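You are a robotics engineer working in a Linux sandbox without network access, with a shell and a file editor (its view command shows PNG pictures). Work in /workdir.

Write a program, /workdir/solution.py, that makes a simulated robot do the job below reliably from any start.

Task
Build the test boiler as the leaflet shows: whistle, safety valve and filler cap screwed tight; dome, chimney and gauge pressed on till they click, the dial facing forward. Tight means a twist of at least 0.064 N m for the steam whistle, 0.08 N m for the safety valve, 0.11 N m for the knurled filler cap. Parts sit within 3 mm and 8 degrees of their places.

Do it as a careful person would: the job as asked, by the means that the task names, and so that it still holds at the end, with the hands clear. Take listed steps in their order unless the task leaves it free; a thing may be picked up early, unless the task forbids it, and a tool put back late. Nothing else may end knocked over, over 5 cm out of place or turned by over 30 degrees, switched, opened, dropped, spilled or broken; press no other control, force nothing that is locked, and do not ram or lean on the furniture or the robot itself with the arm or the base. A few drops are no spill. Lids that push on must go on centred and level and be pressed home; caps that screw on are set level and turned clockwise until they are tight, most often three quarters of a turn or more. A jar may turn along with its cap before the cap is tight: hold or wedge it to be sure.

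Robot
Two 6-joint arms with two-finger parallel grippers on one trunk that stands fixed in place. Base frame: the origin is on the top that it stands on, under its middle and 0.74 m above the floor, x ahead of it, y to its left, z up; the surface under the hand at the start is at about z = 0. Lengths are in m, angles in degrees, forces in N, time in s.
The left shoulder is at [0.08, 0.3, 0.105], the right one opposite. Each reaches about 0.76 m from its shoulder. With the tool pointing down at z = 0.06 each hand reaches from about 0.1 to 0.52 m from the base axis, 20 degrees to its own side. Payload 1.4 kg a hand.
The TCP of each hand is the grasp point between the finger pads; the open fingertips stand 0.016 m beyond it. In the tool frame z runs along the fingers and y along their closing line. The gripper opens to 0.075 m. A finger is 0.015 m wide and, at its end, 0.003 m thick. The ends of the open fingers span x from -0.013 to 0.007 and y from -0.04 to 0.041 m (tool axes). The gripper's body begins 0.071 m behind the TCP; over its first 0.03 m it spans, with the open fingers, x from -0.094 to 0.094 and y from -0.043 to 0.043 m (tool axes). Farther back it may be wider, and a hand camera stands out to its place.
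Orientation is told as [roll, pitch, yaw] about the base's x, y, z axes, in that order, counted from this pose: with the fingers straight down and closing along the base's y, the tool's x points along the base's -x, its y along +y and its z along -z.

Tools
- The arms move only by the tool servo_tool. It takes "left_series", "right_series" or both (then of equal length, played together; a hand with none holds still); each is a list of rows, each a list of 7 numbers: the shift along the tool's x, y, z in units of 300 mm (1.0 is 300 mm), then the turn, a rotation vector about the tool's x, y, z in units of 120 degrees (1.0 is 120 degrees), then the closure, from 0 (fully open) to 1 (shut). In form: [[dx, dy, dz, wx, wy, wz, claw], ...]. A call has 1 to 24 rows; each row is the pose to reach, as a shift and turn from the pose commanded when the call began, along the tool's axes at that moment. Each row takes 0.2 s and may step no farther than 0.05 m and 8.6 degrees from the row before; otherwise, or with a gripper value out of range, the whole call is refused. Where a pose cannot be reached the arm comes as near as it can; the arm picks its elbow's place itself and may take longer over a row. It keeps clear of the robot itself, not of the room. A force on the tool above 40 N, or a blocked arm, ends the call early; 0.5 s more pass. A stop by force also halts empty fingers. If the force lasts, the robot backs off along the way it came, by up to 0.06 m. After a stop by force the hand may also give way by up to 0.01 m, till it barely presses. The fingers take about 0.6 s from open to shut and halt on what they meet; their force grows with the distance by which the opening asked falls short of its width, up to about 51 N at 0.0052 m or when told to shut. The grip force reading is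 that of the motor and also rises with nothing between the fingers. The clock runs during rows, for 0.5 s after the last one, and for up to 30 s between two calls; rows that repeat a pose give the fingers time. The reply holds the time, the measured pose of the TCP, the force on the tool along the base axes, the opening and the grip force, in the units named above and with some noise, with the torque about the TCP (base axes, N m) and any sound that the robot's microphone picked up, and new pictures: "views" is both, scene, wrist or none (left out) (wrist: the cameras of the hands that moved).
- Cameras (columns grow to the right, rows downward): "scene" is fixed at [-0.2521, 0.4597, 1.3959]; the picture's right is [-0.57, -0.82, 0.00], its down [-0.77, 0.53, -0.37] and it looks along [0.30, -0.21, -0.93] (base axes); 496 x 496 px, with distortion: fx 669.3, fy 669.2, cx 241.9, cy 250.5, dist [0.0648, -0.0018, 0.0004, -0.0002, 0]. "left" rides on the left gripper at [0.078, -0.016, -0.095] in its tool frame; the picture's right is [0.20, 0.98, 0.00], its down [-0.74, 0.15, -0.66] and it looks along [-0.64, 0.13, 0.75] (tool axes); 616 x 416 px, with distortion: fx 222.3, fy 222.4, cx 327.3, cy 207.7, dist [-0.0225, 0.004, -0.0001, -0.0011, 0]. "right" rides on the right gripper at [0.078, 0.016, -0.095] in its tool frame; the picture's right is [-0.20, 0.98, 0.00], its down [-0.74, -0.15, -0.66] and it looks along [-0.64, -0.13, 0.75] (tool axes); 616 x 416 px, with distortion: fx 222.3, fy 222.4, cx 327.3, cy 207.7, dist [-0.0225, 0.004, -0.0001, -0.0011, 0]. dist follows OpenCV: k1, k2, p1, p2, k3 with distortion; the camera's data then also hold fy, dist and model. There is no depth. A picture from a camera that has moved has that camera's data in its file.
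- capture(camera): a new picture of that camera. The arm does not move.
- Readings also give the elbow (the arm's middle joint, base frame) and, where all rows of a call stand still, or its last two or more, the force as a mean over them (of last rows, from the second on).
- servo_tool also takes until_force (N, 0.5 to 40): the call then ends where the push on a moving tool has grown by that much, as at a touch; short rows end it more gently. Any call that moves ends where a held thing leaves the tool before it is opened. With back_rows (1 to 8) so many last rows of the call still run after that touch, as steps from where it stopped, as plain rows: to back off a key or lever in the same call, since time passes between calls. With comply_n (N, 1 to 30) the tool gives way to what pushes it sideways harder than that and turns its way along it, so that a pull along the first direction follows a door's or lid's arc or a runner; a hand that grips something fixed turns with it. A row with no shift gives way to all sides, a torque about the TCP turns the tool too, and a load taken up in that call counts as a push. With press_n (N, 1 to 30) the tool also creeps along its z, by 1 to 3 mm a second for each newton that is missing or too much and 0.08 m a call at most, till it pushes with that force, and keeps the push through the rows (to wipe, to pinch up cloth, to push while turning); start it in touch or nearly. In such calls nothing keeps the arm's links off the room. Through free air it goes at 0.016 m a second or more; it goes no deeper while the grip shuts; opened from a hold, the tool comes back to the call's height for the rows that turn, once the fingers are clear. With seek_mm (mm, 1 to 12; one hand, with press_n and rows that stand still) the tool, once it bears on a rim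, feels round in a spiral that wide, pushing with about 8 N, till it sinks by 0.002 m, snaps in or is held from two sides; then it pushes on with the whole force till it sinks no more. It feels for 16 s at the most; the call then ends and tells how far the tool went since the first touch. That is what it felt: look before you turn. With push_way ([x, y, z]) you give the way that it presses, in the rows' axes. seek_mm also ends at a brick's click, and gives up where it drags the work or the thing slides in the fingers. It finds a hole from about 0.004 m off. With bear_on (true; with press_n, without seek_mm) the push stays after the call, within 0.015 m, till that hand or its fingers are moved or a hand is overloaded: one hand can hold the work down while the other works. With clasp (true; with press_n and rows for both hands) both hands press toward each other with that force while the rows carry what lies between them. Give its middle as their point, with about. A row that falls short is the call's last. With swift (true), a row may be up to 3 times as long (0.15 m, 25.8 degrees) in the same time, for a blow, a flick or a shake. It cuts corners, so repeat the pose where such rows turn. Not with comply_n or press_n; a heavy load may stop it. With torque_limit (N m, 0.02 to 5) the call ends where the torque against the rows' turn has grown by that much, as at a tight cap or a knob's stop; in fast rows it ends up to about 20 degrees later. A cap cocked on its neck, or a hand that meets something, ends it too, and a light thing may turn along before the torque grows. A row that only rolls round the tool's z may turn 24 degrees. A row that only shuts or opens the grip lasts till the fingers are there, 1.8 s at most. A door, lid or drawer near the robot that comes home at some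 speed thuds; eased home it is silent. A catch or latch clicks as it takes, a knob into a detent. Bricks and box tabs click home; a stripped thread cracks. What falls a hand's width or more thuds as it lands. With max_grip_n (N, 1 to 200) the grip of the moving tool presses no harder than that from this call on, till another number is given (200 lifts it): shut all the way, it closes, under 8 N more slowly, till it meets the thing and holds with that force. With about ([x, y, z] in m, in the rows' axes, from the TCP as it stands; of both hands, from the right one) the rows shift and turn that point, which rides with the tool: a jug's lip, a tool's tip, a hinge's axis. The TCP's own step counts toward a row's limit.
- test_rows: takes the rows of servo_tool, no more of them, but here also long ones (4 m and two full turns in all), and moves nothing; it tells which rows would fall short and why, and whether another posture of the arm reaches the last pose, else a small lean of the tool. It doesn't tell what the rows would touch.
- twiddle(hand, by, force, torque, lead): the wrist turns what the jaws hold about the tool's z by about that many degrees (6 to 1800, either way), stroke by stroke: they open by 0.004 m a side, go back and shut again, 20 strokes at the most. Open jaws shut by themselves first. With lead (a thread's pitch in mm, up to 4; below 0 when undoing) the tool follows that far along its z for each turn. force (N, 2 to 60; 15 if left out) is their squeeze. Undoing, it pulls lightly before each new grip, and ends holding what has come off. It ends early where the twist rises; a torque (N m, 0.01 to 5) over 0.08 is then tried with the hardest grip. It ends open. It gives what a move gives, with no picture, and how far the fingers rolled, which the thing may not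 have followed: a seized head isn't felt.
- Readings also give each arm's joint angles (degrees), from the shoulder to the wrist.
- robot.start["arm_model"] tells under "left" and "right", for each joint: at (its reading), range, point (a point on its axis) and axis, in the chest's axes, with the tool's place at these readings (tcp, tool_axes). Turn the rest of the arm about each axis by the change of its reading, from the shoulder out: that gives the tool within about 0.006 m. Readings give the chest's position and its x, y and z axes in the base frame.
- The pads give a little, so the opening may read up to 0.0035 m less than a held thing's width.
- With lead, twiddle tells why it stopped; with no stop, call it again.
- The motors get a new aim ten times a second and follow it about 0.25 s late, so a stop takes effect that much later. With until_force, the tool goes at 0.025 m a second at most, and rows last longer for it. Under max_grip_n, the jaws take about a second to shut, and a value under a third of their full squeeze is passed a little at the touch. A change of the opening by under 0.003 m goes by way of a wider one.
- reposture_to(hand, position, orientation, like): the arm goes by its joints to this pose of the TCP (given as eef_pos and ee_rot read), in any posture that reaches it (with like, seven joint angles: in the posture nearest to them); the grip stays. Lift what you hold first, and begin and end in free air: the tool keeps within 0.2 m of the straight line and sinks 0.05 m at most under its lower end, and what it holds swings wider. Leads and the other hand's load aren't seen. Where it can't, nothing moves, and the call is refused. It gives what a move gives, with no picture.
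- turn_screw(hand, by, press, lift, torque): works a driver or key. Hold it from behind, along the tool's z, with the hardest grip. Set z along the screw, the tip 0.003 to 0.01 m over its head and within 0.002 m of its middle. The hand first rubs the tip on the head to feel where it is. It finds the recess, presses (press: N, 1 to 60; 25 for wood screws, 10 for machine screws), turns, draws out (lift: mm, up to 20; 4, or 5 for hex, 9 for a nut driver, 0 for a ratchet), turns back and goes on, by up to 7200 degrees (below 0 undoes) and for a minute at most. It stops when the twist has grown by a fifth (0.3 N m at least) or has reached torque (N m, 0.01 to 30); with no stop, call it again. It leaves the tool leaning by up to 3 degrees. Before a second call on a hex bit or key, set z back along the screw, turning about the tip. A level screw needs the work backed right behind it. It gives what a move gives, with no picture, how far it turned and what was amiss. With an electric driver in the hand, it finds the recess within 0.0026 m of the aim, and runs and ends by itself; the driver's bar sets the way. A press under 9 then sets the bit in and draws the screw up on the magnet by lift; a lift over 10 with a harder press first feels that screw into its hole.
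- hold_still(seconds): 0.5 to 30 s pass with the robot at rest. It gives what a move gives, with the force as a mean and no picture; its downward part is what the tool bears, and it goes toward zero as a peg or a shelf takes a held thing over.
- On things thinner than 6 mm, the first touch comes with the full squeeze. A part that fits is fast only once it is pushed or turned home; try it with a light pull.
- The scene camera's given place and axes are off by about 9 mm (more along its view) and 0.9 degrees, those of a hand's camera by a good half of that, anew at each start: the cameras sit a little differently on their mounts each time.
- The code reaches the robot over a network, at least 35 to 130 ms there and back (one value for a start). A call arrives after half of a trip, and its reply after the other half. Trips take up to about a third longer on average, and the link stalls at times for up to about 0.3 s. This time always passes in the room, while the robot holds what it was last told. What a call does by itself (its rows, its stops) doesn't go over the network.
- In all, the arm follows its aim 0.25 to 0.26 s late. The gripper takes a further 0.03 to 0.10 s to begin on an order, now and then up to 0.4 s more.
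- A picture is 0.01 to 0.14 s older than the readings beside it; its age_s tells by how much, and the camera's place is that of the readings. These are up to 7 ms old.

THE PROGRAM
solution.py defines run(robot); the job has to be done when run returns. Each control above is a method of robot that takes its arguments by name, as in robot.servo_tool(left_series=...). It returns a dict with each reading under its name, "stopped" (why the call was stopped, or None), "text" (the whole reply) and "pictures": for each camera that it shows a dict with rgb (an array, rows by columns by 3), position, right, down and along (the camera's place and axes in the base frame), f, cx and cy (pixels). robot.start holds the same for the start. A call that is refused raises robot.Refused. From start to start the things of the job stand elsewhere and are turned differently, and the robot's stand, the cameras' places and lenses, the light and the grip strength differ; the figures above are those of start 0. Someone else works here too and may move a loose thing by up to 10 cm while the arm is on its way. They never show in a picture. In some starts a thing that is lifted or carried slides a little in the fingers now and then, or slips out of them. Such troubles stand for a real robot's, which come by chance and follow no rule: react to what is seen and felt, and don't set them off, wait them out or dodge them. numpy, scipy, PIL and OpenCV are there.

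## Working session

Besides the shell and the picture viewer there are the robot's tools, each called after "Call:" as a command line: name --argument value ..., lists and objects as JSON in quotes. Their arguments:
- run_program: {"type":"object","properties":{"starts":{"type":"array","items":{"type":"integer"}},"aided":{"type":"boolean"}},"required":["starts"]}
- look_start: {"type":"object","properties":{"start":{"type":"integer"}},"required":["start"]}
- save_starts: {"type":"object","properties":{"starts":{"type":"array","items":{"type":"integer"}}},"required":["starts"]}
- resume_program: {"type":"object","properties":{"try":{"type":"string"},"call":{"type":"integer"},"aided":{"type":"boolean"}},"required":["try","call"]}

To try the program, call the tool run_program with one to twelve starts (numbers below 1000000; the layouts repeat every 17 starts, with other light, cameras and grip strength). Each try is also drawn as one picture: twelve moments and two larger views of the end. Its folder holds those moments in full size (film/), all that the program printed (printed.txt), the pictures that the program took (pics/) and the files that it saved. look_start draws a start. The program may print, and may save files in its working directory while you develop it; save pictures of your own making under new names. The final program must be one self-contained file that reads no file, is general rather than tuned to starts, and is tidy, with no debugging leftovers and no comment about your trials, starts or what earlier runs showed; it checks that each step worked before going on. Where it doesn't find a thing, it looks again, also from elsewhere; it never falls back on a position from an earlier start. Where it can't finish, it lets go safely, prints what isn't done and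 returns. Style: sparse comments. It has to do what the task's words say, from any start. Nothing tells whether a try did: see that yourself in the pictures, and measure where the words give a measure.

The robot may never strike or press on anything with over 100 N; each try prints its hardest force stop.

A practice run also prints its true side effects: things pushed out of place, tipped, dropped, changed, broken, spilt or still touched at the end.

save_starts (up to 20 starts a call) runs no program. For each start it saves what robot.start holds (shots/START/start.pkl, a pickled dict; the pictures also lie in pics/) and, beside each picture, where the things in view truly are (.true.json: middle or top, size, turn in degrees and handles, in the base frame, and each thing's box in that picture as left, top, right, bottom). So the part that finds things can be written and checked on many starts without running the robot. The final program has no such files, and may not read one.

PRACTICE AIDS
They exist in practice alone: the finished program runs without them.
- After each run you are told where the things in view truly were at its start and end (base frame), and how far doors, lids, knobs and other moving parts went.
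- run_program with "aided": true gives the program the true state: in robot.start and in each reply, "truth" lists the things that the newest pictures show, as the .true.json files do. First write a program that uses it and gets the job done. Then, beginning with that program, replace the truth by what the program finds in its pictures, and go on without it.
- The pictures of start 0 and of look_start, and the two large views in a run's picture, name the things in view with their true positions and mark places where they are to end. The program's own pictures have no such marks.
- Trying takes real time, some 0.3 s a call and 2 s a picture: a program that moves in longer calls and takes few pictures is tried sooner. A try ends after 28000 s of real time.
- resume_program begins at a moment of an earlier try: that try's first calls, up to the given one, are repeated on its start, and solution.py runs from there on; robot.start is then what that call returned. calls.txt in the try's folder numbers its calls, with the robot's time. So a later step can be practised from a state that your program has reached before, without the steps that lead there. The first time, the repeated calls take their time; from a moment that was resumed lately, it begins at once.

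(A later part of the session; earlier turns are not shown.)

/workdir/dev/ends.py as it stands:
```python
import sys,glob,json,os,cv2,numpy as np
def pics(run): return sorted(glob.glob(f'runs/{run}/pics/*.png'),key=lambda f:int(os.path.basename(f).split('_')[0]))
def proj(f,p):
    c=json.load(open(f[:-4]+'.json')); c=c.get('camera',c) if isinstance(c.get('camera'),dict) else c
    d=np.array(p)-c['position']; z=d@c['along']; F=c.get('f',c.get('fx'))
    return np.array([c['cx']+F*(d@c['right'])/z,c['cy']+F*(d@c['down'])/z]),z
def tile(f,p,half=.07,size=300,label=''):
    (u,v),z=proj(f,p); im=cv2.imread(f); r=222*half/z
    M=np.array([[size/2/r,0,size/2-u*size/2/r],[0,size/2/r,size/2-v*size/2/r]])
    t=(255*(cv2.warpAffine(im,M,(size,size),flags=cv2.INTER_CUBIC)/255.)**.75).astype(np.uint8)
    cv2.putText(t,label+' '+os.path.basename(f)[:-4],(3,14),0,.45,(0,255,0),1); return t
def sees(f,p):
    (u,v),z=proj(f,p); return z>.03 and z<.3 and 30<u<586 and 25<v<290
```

Call:
run_program --starts '[195,196,197,198,199,200,201,202,203,204]'

```text
start 195: the program ran to its end; ended at 654 s after 136 calls; force stops 0; side effects: none; picture: runs/040_start195/film.png
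truly, at the start (base frame, m): ceramic burner middle [0.133, 0.445, 0.012], turned -90.0 degrees; copper boiler barrel middle [0.207, 0.495, 0.042], turned -90.0 degrees; steam whistle middle [0.138, -0.046, 0.024], turned -91.0 degrees; safety valve middle [0.137, -0.112, 0.02], turned -91.0 degrees; knurled filler cap middle [0.136, -0.178, 0.014], turned -91.0 degrees; brass steam dome middle [0.214, -0.046, 0.018], turned -91.0 degrees; black chimney middle [0.213, -0.112, 0.04], turned -91.0 degrees; pressure gauge middle [0.212, -0.178, 0.027], turned -91.0 degrees; boiler leaflet middle [0.45, 0.193, 0.133], turned -104.0 degrees; boiler firebox middle [0.185, 0.195, 0.03], turned -90.0 degrees; shallow cream tray middle [0.175, 0.495, 0.007], turned -90.0 degrees; shallow white tray middle [0.175, -0.112, 0.007], turned -91.0 degrees; yellow duster middle [0.562, 0.524, 0.019], its own corners [[0.654, 0.587, 0.015], [0.647, 0.48, 0.003], [0.454, 0.465, 0.005], [0.603, 0.625, 0.015]], 30% lying open; blue sock middle [0.4, 0.669, 0.003], its own corners (two of the hem, then the upper outer ends) [[0.219, 0.713, 0.006], [0.394, 0.585, 0.002], [0.594, 0.684, 0.003], [0.557, 0.75, 0.006]], the middle of its top edge [0.372, 0.681, 0.002], 100% lying open
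truly, at the end (base frame, m): ceramic burner middle [0.104, 0.448, 0.017], turned -92.0 degrees; copper boiler barrel middle [0.207, 0.495, 0.042], turned -90.0 degrees; steam whistle middle [0.138, -0.046, 0.024], turned -91.0 degrees; safety valve middle [0.137, -0.112, 0.02], turned -91.0 degrees; knurled filler cap middle [0.136, -0.178, 0.014], turned -91.0 degrees; brass steam dome middle [0.214, -0.046, 0.018], turned -91.0 degrees; black chimney middle [0.213, -0.112, 0.04], turned -91.0 degrees; pressure gauge middle [0.212, -0.178, 0.027], turned -91.0 degrees; boiler leaflet middle [0.45, 0.193, 0.133], turned -104.0 degrees; boiler firebox middle [0.185, 0.195, 0.03], turned -90.0 degrees; shallow white tray middle [0.175, -0.112, 0.007], turned -91.0 degrees; shallow cream tray middle [0.175, 0.495, 0.007], turned -90.0 degrees
the burner has slipped out of the fingers
no arm can take the burner to its place
giving up: the burner is not to be found
not done: burner, barrel, whistle, valve, cap, dome, chimney, gauge

start 196: the program ran to its end; ended at 1328 s after 597 calls; force stops 0; side effects: none; picture: runs/040_start196/film.png
truly, at the start (base frame, m): ceramic burner middle [0.133, 0.445, 0.012], turned -90.0 degrees; copper boiler barrel middle [0.207, 0.495, 0.042], turned -90.0 degrees; steam whistle middle [0.135, -0.049, 0.024], turned -88.0 degrees; safety valve middle [0.137, -0.115, 0.02], turned -88.0 degrees; knurled filler cap middle [0.139, -0.181, 0.014], turned -88.0 degrees; brass steam dome middle [0.211, -0.047, 0.018], turned -88.0 degrees; black chimney middle [0.213, -0.113, 0.04], turned -88.0 degrees; pressure gauge middle [0.215, -0.179, 0.027], turned -88.0 degrees; boiler leaflet middle [0.413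, 0.177, 0.133], turned -99.0 degrees; boiler firebox middle [0.185, 0.195, 0.03], turned -90.0 degrees; shallow cream tray middle [0.175, 0.495, 0.007], turned -90.0 degrees; shallow white tray middle [0.175, -0.114, 0.007], turned -88.0 degrees; yellow duster middle [0.562, 0.524, 0.019], its own corners [[0.654, 0.587, 0.015], [0.647, 0.48, 0.003], [0.454, 0.465, 0.005], [0.603, 0.625, 0.015]], 30% lying open; blue sock middle [0.4, 0.669, 0.003], its own corners (two of the hem, then the upper outer ends) [[0.219, 0.713, 0.006], [0.394, 0.585, 0.002], [0.594, 0.684, 0.003], [0.557, 0.75, 0.006]], the middle of its top edge [0.372, 0.681, 0.002], 100% lying open
truly, at the end (base frame, m): copper boiler barrel middle [0.185, 0.205, 0.074], turned -90.0 degrees; steam whistle middle [0.185, 0.249, 0.123], turned 10.0 degrees; safety valve middle [0.185, 0.161, 0.119], turned -72.0 degrees; knurled filler cap middle [0.185, 0.119, 0.113], turned 16.0 degrees; brass steam dome middle [0.185, 0.205, 0.117], turned -130.0 degrees; black chimney middle [0.186, 0.291, 0.139], turned -7.0 degrees; pressure gauge middle [0.155, 0.077, 0.075], turned -90.0 degrees; boiler leaflet middle [0.413, 0.177, 0.133], turned -99.0 degrees; boiler firebox middle [0.185, 0.195, 0.03], turned -90.0 degrees; shallow cream tray middle [0.175, 0.495, 0.007], turned -90.0 degrees; shallow white tray middle [0.175, -0.114, 0.007], turned -88.0 degrees
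moved: cap
moved: cap, gauge
moved: cap
the boiler is built

start 197: the program ran to its end; ended at 1488 s after 660 calls; force stops 0; side effects: none; picture: runs/040_start197/film.png
truly, at the start (base frame, m): ceramic burner middle [0.133, 0.045, 0.012], turned -90.0 degrees; copper boiler barrel middle [0.207, 0.095, 0.042], turned -90.0 degrees; steam whistle middle [0.145, -0.462, 0.024], turned -96.0 degrees; safety valve middle [0.139, -0.527, 0.02], turned -96.0 degrees; knurled filler cap middle [0.132, -0.593, 0.014], turned -96.0 degrees; brass steam dome middle [0.221, -0.469, 0.018], turned -96.0 degrees; black chimney middle [0.214, -0.535, 0.04], turned -96.0 degrees; pressure gauge middle [0.208, -0.601, 0.027], turned -96.0 degrees; blue sock middle [0.4, 0.269, 0.003], its own corners (two of the hem, then the upper outer ends) [[0.219, 0.313, 0.006], [0.394, 0.185, 0.002], [0.594, 0.284, 0.003], [0.557, 0.35, 0.006]], the middle of its top edge [0.372, 0.281, 0.002], 100% lying open; blue sock middle [0.4, 0.386, 0.003], its own corners (two of the hem, then the upper outer ends) [[0.219, 0.43, 0.006], [0.394, 0.302, 0.002], [0.594, 0.401, 0.003], [0.557, 0.467, 0.006]], the middle of its top edge [0.372, 0.398, 0.002], 100% lying open; shallow white tray middle [0.176, -0.531, 0.007], turned -96.0 degrees; yellow duster middle [0.562, 0.124, 0.019], its own corners [[0.654, 0.187, 0.015], [0.647, 0.08, 0.003], [0.454, 0.065, 0.005], [0.603, 0.225, 0.015]], 30% lying open; shallow cream tray middle [0.175, 0.095, 0.007], turned -90.0 degrees; boiler firebox middle [0.185, -0.205, 0.03], turned -90.0 degrees
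truly, at the end (base frame, m): ceramic burner middle [0.186, -0.195, 0.02], turned -90.0 degrees; copper boiler barrel middle [0.185, -0.195, 0.074], turned -90.0 degrees; steam whistle middle [0.185, -0.151, 0.123], turned 41.0 degrees; safety valve middle [0.185, -0.239, 0.119], turned -18.0 degrees; knurled filler cap middle [0.185, -0.281, 0.113], turned 62.0 degrees; brass steam dome middle [0.185, -0.195, 0.117], turned 157.0 degrees; black chimney middle [0.186, -0.109, 0.139], turned 114.0 degrees; pressure gauge middle [0.155, -0.323, 0.075], turned -89.0 degrees; boiler leaflet middle [0.441, -0.243, 0.133], turned -104.0 degrees; blue sock middle [0.4, 0.269, 0.003], its own corners (two of the hem, then the upper outer ends) [[0.219, 0.313, 0.006], [0.394, 0.185, 0.002], [0.594, 0.284, 0.003], [0.557, 0.35, 0.006]], the middle of its top edge [0.372, 0.281, 0.002], 100% lying open; boiler firebox middle [0.185, -0.205, 0.03], turned -90.0 degrees; blue sock middle [0.4, 0.386, 0.003], its own corners (two of the hem, then the upper outer ends) [[0.219, 0.43, 0.006], [0.394, 0.302, 0.002], [0.594, 0.401, 0.003], [0.557, 0.467, 0.006]], the middle of its top edge [0.372, 0.398, 0.002], 100% lying open; shallow cream tray middle [0.175, 0.095, 0.007], turned -90.0 degrees; shallow white tray middle [0.176, -0.531, 0.007], turned -96.0 degrees
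moved: dome
the boiler is built

start 198: the program ran to its end; ended at 1452 s after 667 calls; force stops 0; side effects: none; picture: runs/040_start198/film.png
truly, at the start (base frame, m): ceramic burner middle [0.133, 0.045, 0.012], turned -90.0 degrees; copper boiler barrel middle [0.207, 0.095, 0.042], turned -90.0 degrees; steam whistle middle [0.17, -0.434, 0.024], turned -115.0 degrees; safety valve middle [0.142, -0.493, 0.02], turned -115.0 degrees; knurled filler cap middle [0.114, -0.553, 0.014], turned -115.0 degrees; brass steam dome middle [0.239, -0.466, 0.018], turned -115.0 degrees; black chimney middle [0.211, -0.526, 0.04], turned -115.0 degrees; pressure gauge middle [0.183, -0.586, 0.027], turned -115.0 degrees; blue sock middle [0.4, 0.269, 0.003], its own corners (two of the hem, then the upper outer ends) [[0.219, 0.313, 0.006], [0.394, 0.185, 0.002], [0.594, 0.284, 0.003], [0.557, 0.35, 0.006]], the middle of its top edge [0.372, 0.281, 0.002], 100% lying open; blue sock middle [0.4, 0.386, 0.003], its own corners (two of the hem, then the upper outer ends) [[0.219, 0.43, 0.006], [0.394, 0.302, 0.002], [0.594, 0.401, 0.003], [0.557, 0.467, 0.006]], the middle of its top edge [0.372, 0.398, 0.002], 100% lying open; shallow white tray middle [0.177, -0.51, 0.007], turned -115.0 degrees; yellow duster middle [0.562, 0.124, 0.019], its own corners [[0.654, 0.187, 0.015], [0.647, 0.08, 0.003], [0.454, 0.065, 0.005], [0.603, 0.225, 0.015]], 30% lying open; shallow cream tray middle [0.175, 0.095, 0.007], turned -90.0 degrees; boiler firebox middle [0.185, -0.205, 0.03], turned -90.0 degrees
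truly, at the end (base frame, m): ceramic burner middle [0.185, -0.195, 0.02], turned -90.0 degrees; copper boiler barrel middle [0.185, -0.194, 0.074], turned -90.0 degrees; boiler leaflet middle [0.46, -0.241, 0.133], turned -95.0 degrees; blue sock middle [0.4, 0.269, 0.003], its own corners (two of the hem, then the upper outer ends) [[0.219, 0.313, 0.006], [0.394, 0.185, 0.002], [0.594, 0.284, 0.003], [0.557, 0.35, 0.006]], the middle of its top edge [0.372, 0.281, 0.002], 100% lying open; blue sock middle [0.4, 0.386, 0.003], its own corners (two of the hem, then the upper outer ends) [[0.219, 0.43, 0.006], [0.394, 0.302, 0.002], [0.594, 0.401, 0.003], [0.557, 0.467, 0.006]], the middle of its top edge [0.372, 0.398, 0.002], 100% lying open; boiler firebox middle [0.185, -0.205, 0.03], turned -90.0 degrees; shallow cream tray middle [0.175, 0.095, 0.007], turned -90.0 degrees; shallow white tray middle [0.177, -0.51, 0.007], turned -115.0 degrees
the boiler is built

start 199: the program ran to its end; ended at 1168 s after 341 calls; force stops 0; side effects: none; picture: runs/040_start199/film.png
truly, at the start (base frame, m): ceramic burner middle [0.133, 0.045, 0.012], turned -90.0 degrees; copper boiler barrel middle [0.207, 0.095, 0.042], turned -90.0 degrees; steam whistle middle [0.153, -0.448, 0.024], turned -102.0 degrees; safety valve middle [0.139, -0.513, 0.02], turned -102.0 degrees; knurled filler cap middle [0.125, -0.577, 0.014], turned -102.0 degrees; brass steam dome middle [0.227, -0.464, 0.018], turned -102.0 degrees; black chimney middle [0.213, -0.528, 0.04], turned -102.0 degrees; pressure gauge middle [0.2, -0.593, 0.027], turned -102.0 degrees; blue sock middle [0.4, 0.269, 0.003], its own corners (two of the hem, then the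 upper outer ends) [[0.219, 0.313, 0.006], [0.394, 0.185, 0.002], [0.594, 0.284, 0.003], [0.557, 0.35, 0.006]], the middle of its top edge [0.372, 0.281, 0.002], 100% lying open; blue sock middle [0.4, 0.386, 0.003], its own corners (two of the hem, then the upper outer ends) [[0.219, 0.43, 0.006], [0.394, 0.302, 0.002], [0.594, 0.401, 0.003], [0.557, 0.467, 0.006]], the middle of its top edge [0.372, 0.398, 0.002], 100% lying open; shallow white tray middle [0.176, -0.52, 0.007], turned -102.0 degrees; yellow duster middle [0.562, 0.124, 0.019], its own corners [[0.654, 0.187, 0.015], [0.647, 0.08, 0.003], [0.454, 0.065, 0.005], [0.603, 0.225, 0.015]], 30% lying open; shallow cream tray middle [0.175, 0.095, 0.007], turned -90.0 degrees; boiler firebox middle [0.185, -0.205, 0.03], turned -90.0 degrees
truly, at the end (base frame, m): ceramic burner middle [0.159, 0.112, 0.012], turned -85.0 degrees; copper boiler barrel middle [0.207, 0.095, 0.042], turned -90.0 degrees; steam whistle middle [0.153, -0.448, 0.024], turned -102.0 degrees; safety valve middle [0.139, -0.513, 0.02], turned -102.0 degrees; brass steam dome middle [0.227, -0.464, 0.018], turned -102.0 degrees; black chimney middle [0.213, -0.528, 0.04], turned -102.0 degrees; pressure gauge middle [0.2, -0.593, 0.027], turned -102.0 degrees; boiler leaflet middle [0.429, -0.244, 0.133], turned -90.0 degrees; blue sock middle [0.4, 0.269, 0.003], its own corners (two of the hem, then the upper outer ends) [[0.219, 0.313, 0.006], [0.394, 0.185, 0.002], [0.594, 0.284, 0.003], [0.557, 0.35, 0.006]], the middle of its top edge [0.372, 0.281, 0.002], 100% lying open; blue sock middle [0.4, 0.386, 0.003], its own corners (two of the hem, then the upper outer ends) [[0.219, 0.43, 0.006], [0.394, 0.302, 0.002], [0.594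, 0.401, 0.003], [0.557, 0.467, 0.006]], the middle of its top edge [0.372, 0.398, 0.002], 100% lying open; boiler firebox middle [0.185, -0.205, 0.03], turned -90.0 degrees; shallow cream tray middle [0.175, 0.095, 0.007], turned -90.0 degrees; shallow white tray middle [0.176, -0.52, 0.007], turned -102.0 degrees
moved: burner
the burner is not where it was
the burner is not where it was
the burner is not where it was
the burner is not where it was
the burner is not where it was
the burner is not where it was
the burner is not where it was
the burner is not where it was
the burner is not where it was
giving up: the burner could not be fitted
not done: burner, barrel, whistle, valve, cap, dome, chimney, gauge

start 200: the program ran to its end; ended at 1167 s after 542 calls; force stops 0; side effects: none; picture: runs/040_start200/film.png
truly, at the start (base frame, m): ceramic burner middle [0.133, 0.445, 0.012], turned -90.0 degrees; copper boiler barrel middle [0.207, 0.495, 0.042], turned -90.0 degrees; steam whistle middle [0.137, -0.039, 0.024], turned -90.0 degrees; safety valve middle [0.137, -0.105, 0.02], turned -90.0 degrees; knurled filler cap middle [0.137, -0.171, 0.014], turned -90.0 degrees; brass steam dome middle [0.213, -0.039, 0.018], turned -90.0 degrees; black chimney middle [0.213, -0.105, 0.04], turned -90.0 degrees; pressure gauge middle [0.213, -0.171, 0.027], turned -90.0 degrees; boiler leaflet middle [0.433, 0.188, 0.133], turned -93.0 degrees; boiler firebox middle [0.185, 0.195, 0.03], turned -90.0 degrees; shallow cream tray middle [0.175, 0.495, 0.007], turned -90.0 degrees; shallow white tray middle [0.175, -0.105, 0.007], turned -90.0 degrees; yellow duster middle [0.562, 0.524, 0.019], its own corners [[0.654, 0.587,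 0.015], [0.647, 0.48, 0.003], [0.454, 0.465, 0.005], [0.603, 0.625, 0.015]], 30% lying open; blue sock middle [0.4, 0.669, 0.003], its own corners (two of the hem, then the upper outer ends) [[0.219, 0.713, 0.006], [0.394, 0.585, 0.002], [0.594, 0.684, 0.003], [0.557, 0.75, 0.006]], the middle of its top edge [0.372, 0.681, 0.002], 100% lying open
truly, at the end (base frame, m): copper boiler barrel middle [0.185, 0.205, 0.074], turned -90.0 degrees; steam whistle middle [0.185, 0.249, 0.123], turned 27.0 degrees; safety valve middle [0.185, 0.161, 0.119], turned -78.0 degrees; knurled filler cap middle [0.185, 0.119, 0.113], turned -160.0 degrees; brass steam dome middle [0.185, 0.205, 0.117], turned -134.0 degrees; black chimney middle [0.186, 0.291, 0.139], turned 0.0 degrees; pressure gauge middle [0.155, 0.077, 0.075], turned -90.0 degrees; boiler leaflet middle [0.433, 0.188, 0.133], turned -93.0 degrees; boiler firebox middle [0.185, 0.195, 0.03], turned -90.0 degrees; shallow cream tray middle [0.175, 0.495, 0.007], turned -90.0 degrees; shallow white tray middle [0.175, -0.105, 0.007], turned -90.0 degrees
the boiler is built

start 201: the program ran to its end; ended at 1256 s after 583 calls; force stops 0; side effects: none; picture: runs/040_start201/film.png
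truly, at the start (base frame, m): ceramic burner middle [0.133, 0.445, 0.012], turned -90.0 degrees; copper boiler barrel middle [0.207, 0.495, 0.042], turned -90.0 degrees; steam whistle middle [0.136, -0.063, 0.024], turned -91.0 degrees; safety valve middle [0.135, -0.129, 0.02], turned -91.0 degrees; knurled filler cap middle [0.135, -0.195, 0.014], turned -91.0 degrees; brass steam dome middle [0.212, -0.063, 0.018], turned -91.0 degrees; black chimney middle [0.211, -0.129, 0.04], turned -91.0 degrees; pressure gauge middle [0.21, -0.195, 0.027], turned -91.0 degrees; boiler leaflet middle [0.441, 0.172, 0.133], turned -82.0 degrees; boiler firebox middle [0.185, 0.195, 0.03], turned -90.0 degrees; shallow cream tray middle [0.175, 0.495, 0.007], turned -90.0 degrees; shallow white tray middle [0.173, -0.129, 0.007], turned -91.0 degrees; yellow duster middle [0.562, 0.524, 0.019], its own corners [[0.654, 0.587, 0.015], [0.647, 0.48, 0.003], [0.454, 0.465, 0.005], [0.603, 0.625, 0.015]], 30% lying open; blue sock middle [0.4, 0.669, 0.003], its own corners (two of the hem, then the upper outer ends) [[0.219, 0.713, 0.006], [0.394, 0.585, 0.002], [0.594, 0.684, 0.003], [0.557, 0.75, 0.006]], the middle of its top edge [0.372, 0.681, 0.002], 100% lying open
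truly, at the end (base frame, m): copper boiler barrel middle [0.185, 0.205, 0.074], turned -90.0 degrees; steam whistle middle [0.185, 0.249, 0.123], turned 3.0 degrees; safety valve middle [0.185, 0.161, 0.119], turned -73.0 degrees; knurled filler cap middle [0.185, 0.119, 0.113], turned 106.0 degrees; brass steam dome middle [0.185, 0.205, 0.117], turned -144.0 degrees; black chimney middle [0.186, 0.291, 0.139], turned -8.0 degrees; pressure gauge middle [0.155, 0.077, 0.075], turned -90.0 degrees; boiler leaflet middle [0.441, 0.172, 0.133], turned -82.0 degrees; boiler firebox middle [0.185, 0.195, 0.03], turned -90.0 degrees; shallow white tray middle [0.173, -0.129, 0.007], turned -91.0 degrees; shallow cream tray middle [0.175, 0.495, 0.007], turned -90.0 degrees
the boiler is built

start 202: the program ran to its end; ended at 1434 s after 641 calls; force stops 0; side effects: none; picture: runs/040_start202/film.png
truly, at the start (base frame, m): ceramic burner middle [0.133, 0.045, 0.012], turned -90.0 degrees; copper boiler barrel middle [0.207, 0.095, 0.042], turned -90.0 degrees; steam whistle middle [0.153, -0.448, 0.024], turned -102.0 degrees; safety valve middle [0.14, -0.513, 0.02], turned -102.0 degrees; knurled filler cap middle [0.126, -0.578, 0.014], turned -102.0 degrees; brass steam dome middle [0.228, -0.464, 0.018], turned -102.0 degrees; black chimney middle [0.214, -0.528, 0.04], turned -102.0 degrees; pressure gauge middle [0.201, -0.593, 0.027], turned -102.0 degrees; blue sock middle [0.4, 0.269, 0.003], its own corners (two of the hem, then the upper outer ends) [[0.219, 0.313, 0.006], [0.394, 0.185, 0.002], [0.594, 0.284, 0.003], [0.557, 0.35, 0.006]], the middle of its top edge [0.372, 0.281, 0.002], 100% lying open; blue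 sock middle [0.4, 0.386, 0.003], its own corners (two of the hem, then the upper outer ends) [[0.219, 0.43, 0.006], [0.394, 0.302, 0.002], [0.594, 0.401, 0.003], [0.557, 0.467, 0.006]], the middle of its top edge [0.372, 0.398, 0.002], 100% lying open; shallow white tray middle [0.177, -0.521, 0.007], turned -102.0 degrees; yellow duster middle [0.562, 0.124, 0.019], its own corners [[0.654, 0.187, 0.015], [0.647, 0.08, 0.003], [0.454, 0.065, 0.005], [0.603, 0.225, 0.015]], 30% lying open; shallow cream tray middle [0.175, 0.095, 0.007], turned -90.0 degrees; shallow red tray middle [0.33, 0.265, -0.233], turned -90.0 degrees; boiler firebox middle [0.185, -0.205, 0.03], turned -90.0 degrees; long grey tray middle [0.29, -0.615, -0.233], turned -90.0 degrees
truly, at the end (base frame, m): ceramic burner middle [0.185, -0.195, 0.02], turned 90.0 degrees; copper boiler barrel middle [0.185, -0.195, 0.074], turned -90.0 degrees; steam whistle middle [0.185, -0.151, 0.123], turned 18.0 degrees; knurled filler cap middle [0.185, -0.281, 0.113], turned -111.0 degrees; black chimney middle [0.186, -0.109, 0.139], turned 21.0 degrees; pressure gauge middle [0.155, -0.323, 0.075], turned -90.0 degrees; boiler leaflet middle [0.431, -0.214, 0.133], turned -95.0 degrees; blue sock middle [0.4, 0.269, 0.003], its own corners (two of the hem, then the upper outer ends) [[0.219, 0.313, 0.006], [0.394, 0.185, 0.002], [0.594, 0.284, 0.003], [0.557, 0.35, 0.006]], the middle of its top edge [0.372, 0.281, 0.002], 100% lying open; boiler firebox middle [0.185, -0.205, 0.03], turned -90.0 degrees; blue sock middle [0.4, 0.386, 0.003], its own corners (two of the hem, then the upper outer ends) [[0.219, 0.43, 0.006], [0.394, 0.302, 0.002], [0.594, 0.401, 0.003], [0.557, 0.467, 0.006]],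 the middle of its top edge [0.372, 0.398, 0.002], 100% lying open; shallow cream tray middle [0.175, 0.095, 0.007], turned -90.0 degrees; shallow white tray middle [0.177, -0.521, 0.007], turned -102.0 degrees
the burner has slipped out of the fingers
moved: burner
the boiler is built

start 203: the program ran to its end; ended at 1249 s after 577 calls; force stops 0; side effects: none; picture: runs/040_start203/film.png
truly, at the start (base frame, m): ceramic burner middle [0.133, 0.445, 0.012], turned -90.0 degrees; copper boiler barrel middle [0.207, 0.495, 0.042], turned -90.0 degrees; steam whistle middle [0.152, -0.01, 0.024], turned -101.0 degrees; safety valve middle [0.14, -0.075, 0.02], turned -101.0 degrees; knurled filler cap middle [0.127, -0.139, 0.014], turned -101.0 degrees; brass steam dome middle [0.227, -0.025, 0.018], turned -101.0 degrees; black chimney middle [0.214, -0.089, 0.04], turned -101.0 degrees; pressure gauge middle [0.202, -0.154, 0.027], turned -101.0 degrees; boiler leaflet middle [0.429, 0.171, 0.133], turned -98.0 degrees; boiler firebox middle [0.185, 0.195, 0.03], turned -90.0 degrees; shallow cream tray middle [0.175, 0.495, 0.007], turned -90.0 degrees; shallow white tray middle [0.177, -0.082, 0.007], turned -101.0 degrees; yellow duster middle [0.562, 0.524, 0.019], its own corners [[0.654, 0.587, 0.015], [0.647, 0.48, 0.003], [0.454, 0.465, 0.005], [0.603, 0.625, 0.015]], 30% lying open; blue sock middle [0.4, 0.669, 0.003], its own corners (two of the hem, then the upper outer ends) [[0.219, 0.713, 0.006], [0.394, 0.585, 0.002], [0.594, 0.684, 0.003], [0.557, 0.75, 0.006]], the middle of its top edge [0.372, 0.681, 0.002], 100% lying open
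truly, at the end (base frame, m): ceramic burner middle [0.185, 0.205, 0.02], turned 90.0 degrees; copper boiler barrel middle [0.185, 0.205, 0.074], turned -90.0 degrees; steam whistle middle [0.185, 0.249, 0.123], turned -20.0 degrees; safety valve middle [0.185, 0.161, 0.119], turned -62.0 degrees; knurled filler cap middle [0.185, 0.119, 0.113], turned -171.0 degrees; brass steam dome middle [0.185, 0.205, 0.117], turned -152.0 degrees; black chimney middle [0.186, 0.291, 0.139], turned -12.0 degrees; pressure gauge middle [0.155, 0.077, 0.075], turned -90.0 degrees; boiler leaflet middle [0.429, 0.171, 0.133], turned -98.0 degrees; boiler firebox middle [0.185, 0.195, 0.03], turned -90.0 degrees; shallow cream tray middle [0.175, 0.495, 0.007], turned -90.0 degrees; shallow white tray middle [0.177, -0.082, 0.007], turned -101.0 degrees
moved: cap
the boiler is built

start 204: the program ran to its end; ended at 1204 s after 550 calls; force stops 0; side effects: none; picture: runs/040_start204/film.png
truly, at the start (base frame, m): ceramic burner middle [0.133, 0.445, 0.012], turned -90.0 degrees; copper boiler barrel middle [0.207, 0.495, 0.042], turned -90.0 degrees; steam whistle middle [0.141, -0.021, 0.024], turned -95.0 degrees; safety valve middle [0.136, -0.087, 0.02], turned -95.0 degrees; knurled filler cap middle [0.131, -0.153, 0.014], turned -95.0 degrees; brass steam dome middle [0.217, -0.027, 0.018], turned -95.0 degrees; black chimney middle [0.211, -0.093, 0.04], turned -95.0 degrees; pressure gauge middle [0.206, -0.159, 0.027], turned -95.0 degrees; boiler leaflet middle [0.427, 0.205, 0.133], turned -90.0 degrees; boiler firebox middle [0.185, 0.195, 0.03], turned -90.0 degrees; shallow cream tray middle [0.175, 0.495, 0.007], turned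 -90.0 degrees; shallow white tray middle [0.174, -0.09, 0.007], turned -95.0 degrees; yellow duster middle [0.562, 0.524, 0.019], its own corners [[0.654, 0.587, 0.015], [0.647, 0.48, 0.003], [0.454, 0.465, 0.005], [0.603, 0.625, 0.015]], 30% lying open; blue sock middle [0.4, 0.669, 0.003], its own corners (two of the hem, then the upper outer ends) [[0.219, 0.713, 0.006], [0.394, 0.585, 0.002], [0.594, 0.684, 0.003], [0.557, 0.75, 0.006]], the middle of its top edge [0.372, 0.681, 0.002], 100% lying open
truly, at the end (base frame, m): copper boiler barrel middle [0.185, 0.205, 0.074], turned -90.0 degrees; steam whistle middle [0.185, 0.249, 0.123], turned -14.0 degrees; safety valve middle [0.185, 0.161, 0.119], turned -84.0 degrees; knurled filler cap middle [0.185, 0.119, 0.113], turned -165.0 degrees; brass steam dome middle [0.185, 0.205, 0.117], turned 171.0 degrees; black chimney middle [0.186, 0.291, 0.139], turned -8.0 degrees; pressure gauge middle [0.155, 0.077, 0.075], turned -90.0 degrees; boiler leaflet middle [0.427, 0.205, 0.133], turned -90.0 degrees; boiler firebox middle [0.185, 0.195, 0.03], turned -90.0 degrees; shallow cream tray middle [0.175, 0.495, 0.007], turned -90.0 degrees; shallow white tray middle [0.174, -0.09, 0.007], turned -95.0 degrees
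moved: burner
moved: cap
the boiler is built
```

```bash
cd /workdir; export OMP_NUM_THREADS=1; python3 - <<'EOF'
import sys; sys.path.insert(0,'dev')
from ends import *
def num(f): return int(os.path.basename(f).split('_')[0])
rows=[]
for run,p,lo in (('195',(.104,.448,.017),55),('199',(.159,.112,.012),36)):
    a=[f for f in pics('040_start'+run) if 'scene' not in f and num(f)>lo]
    fs=[f for f in a if sees(f,p)][:24]
    print(run,[num(f) for f in a][:60]); print([num(f) for f in fs])
    pick=[fs[i] for i in np.linspace(0,len(fs)-1,10).round().astype(int)]
    t=[tile(f,p,.075,256,run) for f in pick]
    rows+=[np.hstack(t[:5]),np.hstack(t[5:])]
cv2.imwrite('v/f40.png',np.vstack(rows))
EOF
```

```text
195 [62, 65, 69, 73, 76, 77, 81, 84, 88, 92, 96, 99, 104, 108, 111, 115, 123, 127, 131, 138, 141, 149, 156, 159]
[62, 65, 69, 73, 76, 77, 81, 84, 88, 92, 99, 104, 108, 111, 115, 138, 141, 156, 159]
199 [42, 50, 53, 55, 59, 62, 73, 76, 80, 83, 94, 97, 99, 101, 111, 115, 119, 122, 132, 135, 137, 139, 149, 152, 156, 159, 169, 172, 174, 177, 179, 189, 192, 196, 199, 209, 211, 213, 217, 219, 227, 230, 234, 237, 247, 249, 251, 253, 263, 266, 270, 273, 283, 285, 287, 289, 299, 302, 305, 308]
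[42, 50, 53, 55, 59, 62, 73, 76, 80, 83, 94, 97, 99, 101, 111, 115, 119, 122, 132, 135, 137, 139, 149, 152]
```

```bash
cd /workdir; cat src/c_world.py
```

```text
# ---------------------------------------------------------------- what is known

# After how many degrees a thing looks the same again; the others are round.
PERIODS = dict(leaflet=360, firebox=360, barrel=360, burner=180, gauge=360)
# The share of a thing's edges that a picture may match by chance.
CHANCE = dict(firebox=.33, gauge=.33)
# So much evidence for a thing's place leaves no doubt.
CONVINCING = .4
# About which rolls a thing may come to rest after a fall.
ROLLS = dict(burner=(0, 30, 60, 90, 120, 150, 180), barrel=(0, 40, -40, 80, -80), whistle=(0, 70, 90, 110),
             valve=(0, 70, 90, 110, 180), cap=(0, 30, 90, 150, 180), dome=(0, 30, 90, 120, 180), chimney=(0, 75, 90, 105),
             gauge=(0, 70, 90, 110, -70, -90, -110))


def doubts(doubt, frame=EYE):
    """Covariance of a thing's pose from deviations along the axes of a frame that rides on it."""
    G = adjoint(frame) * doubt
    return G @ G.T


class Swell:
    """How much too large a thing's model is, which makes the thing seem farther off."""

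    def __init__(self, world):
        self.value, self.slot = 0., world.enter(self, [.007])

    def nudge(self, error):
        self.value += error[0]


class Thing:
    """A rigid thing whose pose is held relative to a parent: an arm, another thing, or the room."""

    def __init__(self, world, name, T, doubt, parent=None, ground='table'):
        self.world, self.name, self.shape, self.hull = world, name, SHAPES.get(name), HULLS.get(name)
        self.local, self.parent, self.ground = T, parent, ground
        self.slot, self.swell = world.enter(self, doubt), Swell(world)
        self.jolt, self.steady, self.lost, self.period = None, False, False, PERIODS.get(name, 0) * DEG

    @property
    def pose(self):
        return self.parent.pose @ self.local if self.parent else self.local

    @property
    def middle(self):
        return apply(self.pose, self.shape.bounds.mean(0))

    @property
    def fallen(self):
        return self.parent is None and bool(self.local[2, 2] < np.cos(7 * DEG))

    def covers(self, points):
        x = apply(inv(self.pose), points)[:, :2]
        return ((x > self.shape.bounds[0, :2]) & (x < self.shape.bounds[1, :2])).all(1)

    def jacobian(self):
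        A = adjoint(inv(self.local)) @ self.parent.jacobian() if self.parent else np.zeros((6, len(self.world.cov)))
        A[:, self.slot] += np.eye(6)
        return A

    def nudge(self, error):
        self.local = self.local @ twist(error)

    def spin(self, yaw):
        """Turns the thing's own frame about its z, with its doubts."""
        F = np.eye(len(self.world.cov))
        F[self.slot, self.slot] = adjoint(turn(z=-yaw))
        self.local, self.world.cov = self.local @ turn(z=yaw), F @ self.world.cov @ F.T

    def loosen(self, doubt, frame=EYE):
        self.world.cov[self.slot, self.slot] += doubts(doubt, frame)

    def loosen_depth(self, camera):
        """Doubts how far the thing is from the camera, but not how it looks there."""
        g = np.zeros(len(self.world.cov))
        g[self.slot][:3] = self.shape.bounds.mean(0) - (inv(self.pose) @ camera.pose)[:3, 3]
        g[self.swell.slot] = -1
        self.world.cov += np.outer(g, g) * .03 ** 2

    def forget(self, T, doubt, parent=None):
        self.local, self.parent = T, parent
        self.world.cov[self.slot] = self.world.cov[:, self.slot] = 0
        self.loosen(doubt)

    def attach(self, parent):
        self.local, A = self.world.relation(parent, self)
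        F = np.eye(len(self.world.cov))
        F[self.slot] = A
        self.world.cov, self.parent = F @ self.world.cov @ F.T, parent


class Lie:
    """A way in which a thing is sought: standing upright, or fallen and about at a given roll."""

    def __init__(self, thing, ground, roll=None):
        self.ground, self.fallen = ground, roll is not None
        self.shape, self.T = rolled(thing.name, roll or 0) if self.fallen or thing.name == 'burner' else (thing.shape, EYE)
        self.period = 2 * np.pi if self.fallen and roll % 180 else thing.period
        self.pivot = inv(self.T) @ shift(*self.shape.bounds.mean(0)) if self.fallen else EYE


class World:
    def __init__(self):
        self.cov, self.members, self.things, self.backdrops = np.zeros((0, 0)), [], {}, []

    def enter(self, member, doubt):
        n = len(self.cov)
        self.cov = np.pad(self.cov, (0, len(doubt)))
        self.cov[n:, n:] = np.diag(np.square(doubt))
        self.members.append(member)
        return slice(n, len(self.cov))

    @staticmethod
    def relation(frame, thing):
        """Pose of a thing in another's frame (None: the room), and how it depends on the filter's errors."""
        if frame is None:
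            return thing.pose, thing.jacobian()
        T = inv(frame.pose) @ thing.pose
        return T, thing.jacobian() - adjoint(inv(T)) @ frame.jacobian()

    def sighting(self, camera, thing):
        """Like relation, for the pose at which the thing's model would look as the thing does."""
        T, A = self.relation(camera, thing)
        ray = thing.shape.bounds.mean(0) - inv(T)[:3, 3]
        A[:3, thing.swell.slot] += ray[:, None]
        return T @ shift(*ray * thing.swell.value), A

    def snapshot(self):
        return self.cov.copy(), [(member, dict(vars(member))) for member in self.members]

    def restore(self, snapshot):
        self.cov = snapshot[0].copy()
        for member, values in snapshot[1]:
            vars(member).update(values)

    def nudge(self, error):
        for member in self.members:
            member.nudge(error[member.slot])

    def measure(self, A, residual, noise):
        gain = self.cov @ A.T @ np.linalg.inv(A @ self.cov @ A.T + np.diag(np.square(noise)))
        self.nudge(gain @ residual)
        self.shrink(gain @ A @ self.cov)

    def shrink(self, amount):
        self.cov = self.cov - (amount + amount.T) / 2

    def assume(self, frame, thing, T, noise, point=EYE):
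        """Takes in that a point of the thing lies at T in the frame; infinite noise leaves that freedom alone."""
        now, A = self.relation(frame, thing)
        known = np.isfinite(noise)
        self.measure((adjoint(inv(point)) @ A)[known], between(now @ point, T)[known], noise[known])

    def match(self, view, thing, jolt=None):
        """Fits a thing in a view; with a jolt, as if it had that much more doubt."""
        (T, A), others = self.sighting(view.camera, thing), view.scenery(thing)
        middle = shift(*thing.shape.bounds.mean(0))
        ray = unit(inv(T @ middle)[:3, 3]) * .5 * MM * (1 + .04 / norm(np.ptp(thing.shape.bounds, axis=0)))
        floor = adjoint(middle) @ np.c_[np.diag(spread(.12, .08)), np.r_[ray, 0, 0, 0]]
        cov = A @ self.cov @ A.T + floor @ floor.T + (0 if jolt is None else jolt)
        fit = track(lambda at: Outline(view.picture, thing.shape, at, others, thing.ground), T, cov)
        chance = CHANCE.get(thing.name, .21)
        enough = chance + .03 if jolt is not None else .2 if thing.name == 'firebox' else chance - .04
        enough -= .07 * (thing.fallen and not thing.lost and jolt is None)
        fit.cov, fit.jolt = cov, jolt
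        fit.good = fit.score > enough and (fit.surprise < 6 or jolt is None and fit.merit > enough + .1)
        fit.shown = min(fit.count / (50 + 1500 * np.ptp(thing.shape.bounds[:, 0])), 1) * (fit.count > 20)
        fit.evidence = (fit.merit - chance) * fit.shown
        return fit

    def accept(self, camera, thing, fit):
        if fit.jolt is not None:
            self.cov[thing.slot, thing.slot] += fit.jolt
        T, A = self.sighting(camera, thing)
        link = self.cov @ A.T
        gain = link @ np.linalg.inv(fit.cov)
        goal = T @ twist(A @ gain @ between(T, fit.T))
        self.nudge(gain @ between(T, fit.T))
        self.nudge(gain @ between(self.sighting(camera, thing)[0], goal))
        self.shrink(link @ fit.info @ np.linalg.inv(np.eye(6) + fit.cov @ fit.info) @ link.T)

    def spot(self, view, thing):
        """Takes in where a view shows a thing: near its known place, or else after the jolt that it may have had."""
        fit = self.match(view, thing)
        fit.jolted = False
        if thing.jolt is not None:
            wide = self.match(view, thing, thing.jolt)
            fit.gain = wide.merit - fit.merit  #DBG
            if wide.good and (wide.merit > fit.merit + .09 or not fit.good):
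                wide.gain = fit.gain  #DBG
                fit, wide.jolted = wide, True
        if fit.good and (fit.jolted or not thing.steady):
            self.accept(view.camera, thing, fit)
        return fit

    def follow_up(self, thing, lie, lead, seen, views, rise):
        """Takes the thing to be where one view suggests, and sums up how well all views bear that out."""
        evidence, shown, tilt = 0., 0., 10 if lie.fallen else .1
        for view in [lead] + [view for view in views if view is not lead]:
            with view.recalled():
                if view is lead:
                    thing.forget(view.camera.pose @ seen, np.zeros(6))
                    thing.loosen(spread((200, 200, rise), (tilt, tilt, 90 if lie.period else 3)), lie.pivot)
                    self.assume(view.camera, thing, seen @ lie.pivot, spread((4, 4, ANY), (ANY, ANY, 6)), lie.pivot)
                fit = self.match(view, thing)
                TRACE.append('%d/%d' % (100 * fit.merit, fit.count) if fit.count else '-')  #DBG
                if thing.lost and fit.shown:
                    colour = tint(view.picture, thing.shape, fit.T, view.scenery(thing))
                    fit.evidence = fit.shown * (np.clip(fit.merit, 0, 1.8 * colour) + .5 * colour - .4)
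                    TRACE.append('c%d' % (100 * colour))  #DBG
                evidence, shown = evidence + fit.evidence, shown + fit.shown
                if fit.good and fit.evidence > 0:
                    self.accept(view.camera, thing, fit)
                elif view is lead:
                    return -1.
        return evidence - shown * self.misgiving(thing) if thing.lost and evidence > 0 else evidence

    def misgiving(self, thing):
        """What speaks against a place: it is taken, the thing could not rest so, or it looked alike there before."""
        points = apply(thing.pose, thing.hull.points[::3])
        gap = min(other.hull.distance(apply(inv(other.pose), points)).min() for other in self.things.values()
                  if other is not thing and not other.lost)
        if gap < -6 * MM:
            return 1.
        unsteady = min(abs(wrap(np.arccos(thing.pose[2, 2].clip(-1, 1)), np.pi / 2)) / (20 * DEG), 1) * (gap > 3 * MM)
        earlier = [(.1, .3)]
        for view in self.backdrops:
            with view.recalled():
                fit = self.match(view, thing)
            earlier.append((max(fit.merit, 0), fit.shown))
        merits, weights = np.transpose(earlier)
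        TRACE.append('old%d' % (100 * np.average(merits, weights=weights)))  #DBG
        return np.average(merits, weights=weights) + .05 * thing.fallen + .15 * unsteady

    def shot(self, view, *kept):
        """A view's picture, with all but these things blanked out, and its camera's pose."""
        with view.recalled():
            return view.picture.without(view.scenery(*kept)), view.camera.pose

    def leads(self, thing, views, allowed):
        """Where the views suggest that a thing is: rate, lie, view, and pose in its camera's frame and in the room."""
        if thing.name == 'leaflet':
            yield from self.leaflet_leads(thing, views)
            return
        rolls = ROLLS.get(thing.name, ()) if thing.lost else ()
        for beneath in (None, self.things['firebox']) if rolls else (None,):
            lies = [Lie(thing, 'wood' if beneath else thing.ground, roll) for roll in (None, *rolls)]
            for view in views:
                shot = self.shot(view, thing, beneath)
                for lie in lies:
                    places, blur = places_shown(*shot, lie)
                    keep = allowed(places) & (beneath is None or beneath.covers(places[:, :3]))
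                    for rate, T in scan([shot], lie, places[keep], blur):
                        yield rate, lie, view, inv(shot[1]) @ T, T

    def leaflet_leads(self, leaflet, views):
        """No single view shows much of the leaflet, so its places are rated in all of them at once."""
        shots, lie = [self.shot(view, leaflet) for view in views], Lie(leaflet, 'table')
        places = np.mgrid[.3:.7:.012, -.6:.6:.02, .133:.134, -130 * DEG:-50 * DEG:3.5 * DEG].reshape(4, -1).T
        for rate, T in scan(shots, leaflet, places, 7):
            place = np.array([[*apply(T, leaflet.shape.bounds.mean(0)), heading(T)]])
            k = np.argmax([rate_places(*shot, leaflet, place, 7, 1) for shot in shots])
            yield rate, lie, views[k], inv(shots[k][1]) @ T, T

    def find(self, thing, views, allowed, rise=.3, least=.12):
        """Searches the views for a thing at an allowed place, and tells the evidence for it, or 0.

        Its floor is sure to `rise` mm. A lost thing may also have fallen.
        """
        before, best, tried = self.snapshot(), None, []
        thing.forget(shift(9), np.zeros(6))
        leads = sorted(self.leads(thing, views, allowed), key=lambda lead: -lead[0])
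        for rate, lie, view, seen, T in leads:
            unsure = len(views) > 2 and least < CONVINCING
            if best and not unsure and rate < (.45 if thing.lost else .7) * leads[0][0]:
                break
            rivals = [other for way, other in tried if way is lie]
            if len(rivals) > (2 if lie.fallen else 15 if unsure else 3) or any(alike(lie, T, other) for other in rivals):
                continue
            tried.append((lie, T))
            flips = lie.period > np.pi and thing.name != 'leaflet' and allowed(np.array([[*T[:3, 3], heading(T) + np.pi]]))[0]
            for yaw in (0, np.pi) if flips else (0,):
                TRACE.clear()  #DBG
                self.restore(before)
                evidence = self.follow_up(thing, lie, view, seen @ turn(z=yaw) @ lie.T, views, rise)
                dbg(None, 'lead', thing.name, '%.2f' % rate, whereabouts(thing, lie), 'ev %.2f' % evidence, *TRACE)  #DBG
                if evidence > least:
                    best, least = self.snapshot(), evidence
        self.restore(best or before)
        if best:
            self.things[thing.name], thing.lost = thing, False
        return least if best else 0.

    def recheck(self, view, thing):
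        """Takes in a view of a loose thing, searching all around if it matches poorly. Tells whether it has been moved."""
        fit = self.match(view, thing)
        if fit.shown > .6 and fit.merit < .5 and not thing.fallen:
            if self.find(thing, [view], around(thing, .14), 2, max(fit.evidence, 0) + .13):
                return True
        if fit.good and fit.evidence > .05:
            self.accept(view.camera, thing, fit)
        return False


def on_table(places):
    return (norm(places[:, :2]) < .85) & (places[:, 0] > .03)


def around(thing, radius):
    """Allows places near a thing's own; the long things do not turn end for end."""
    T, swing = thing.pose, (60 if thing.name in ('firebox', 'barrel') else 180) * DEG
    return lambda places: on_table(places) & (norm(places[:, :2] - T[:2, 3]) < radius) & (abs(wrap(places[:, 3] - heading(T))) <= swing)


class View:
    """A picture, with its camera and with the arm as it stood then."""

    def __init__(self, camera, picture, extras=()):
        self.camera, self.picture, self.extras, self.arm = camera, picture, list(extras), camera.parent
        self.joints = self.arm and (self.arm.q, self.arm.slack)

    def scenery(self, *but):
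        """All other shapes, with their poses in the camera's frame."""
        back = inv(self.camera.pose)
        return [(t.shape, back @ t.pose) for t in self.camera.world.things.values() if t not in but] + self.extras

    def backdrop(self):
        """The same view with all known things blanked out."""
        rest = copy.copy(self)
        with self.recalled():
            rest.picture = self.picture.without(self.scenery(), 8)
        return rest

    @contextmanager
    def recalled(self):
        now = self.arm and self.arm.imagine(*self.joints)
        yield
        if self.arm:
            self.arm.imagine(*now)
```

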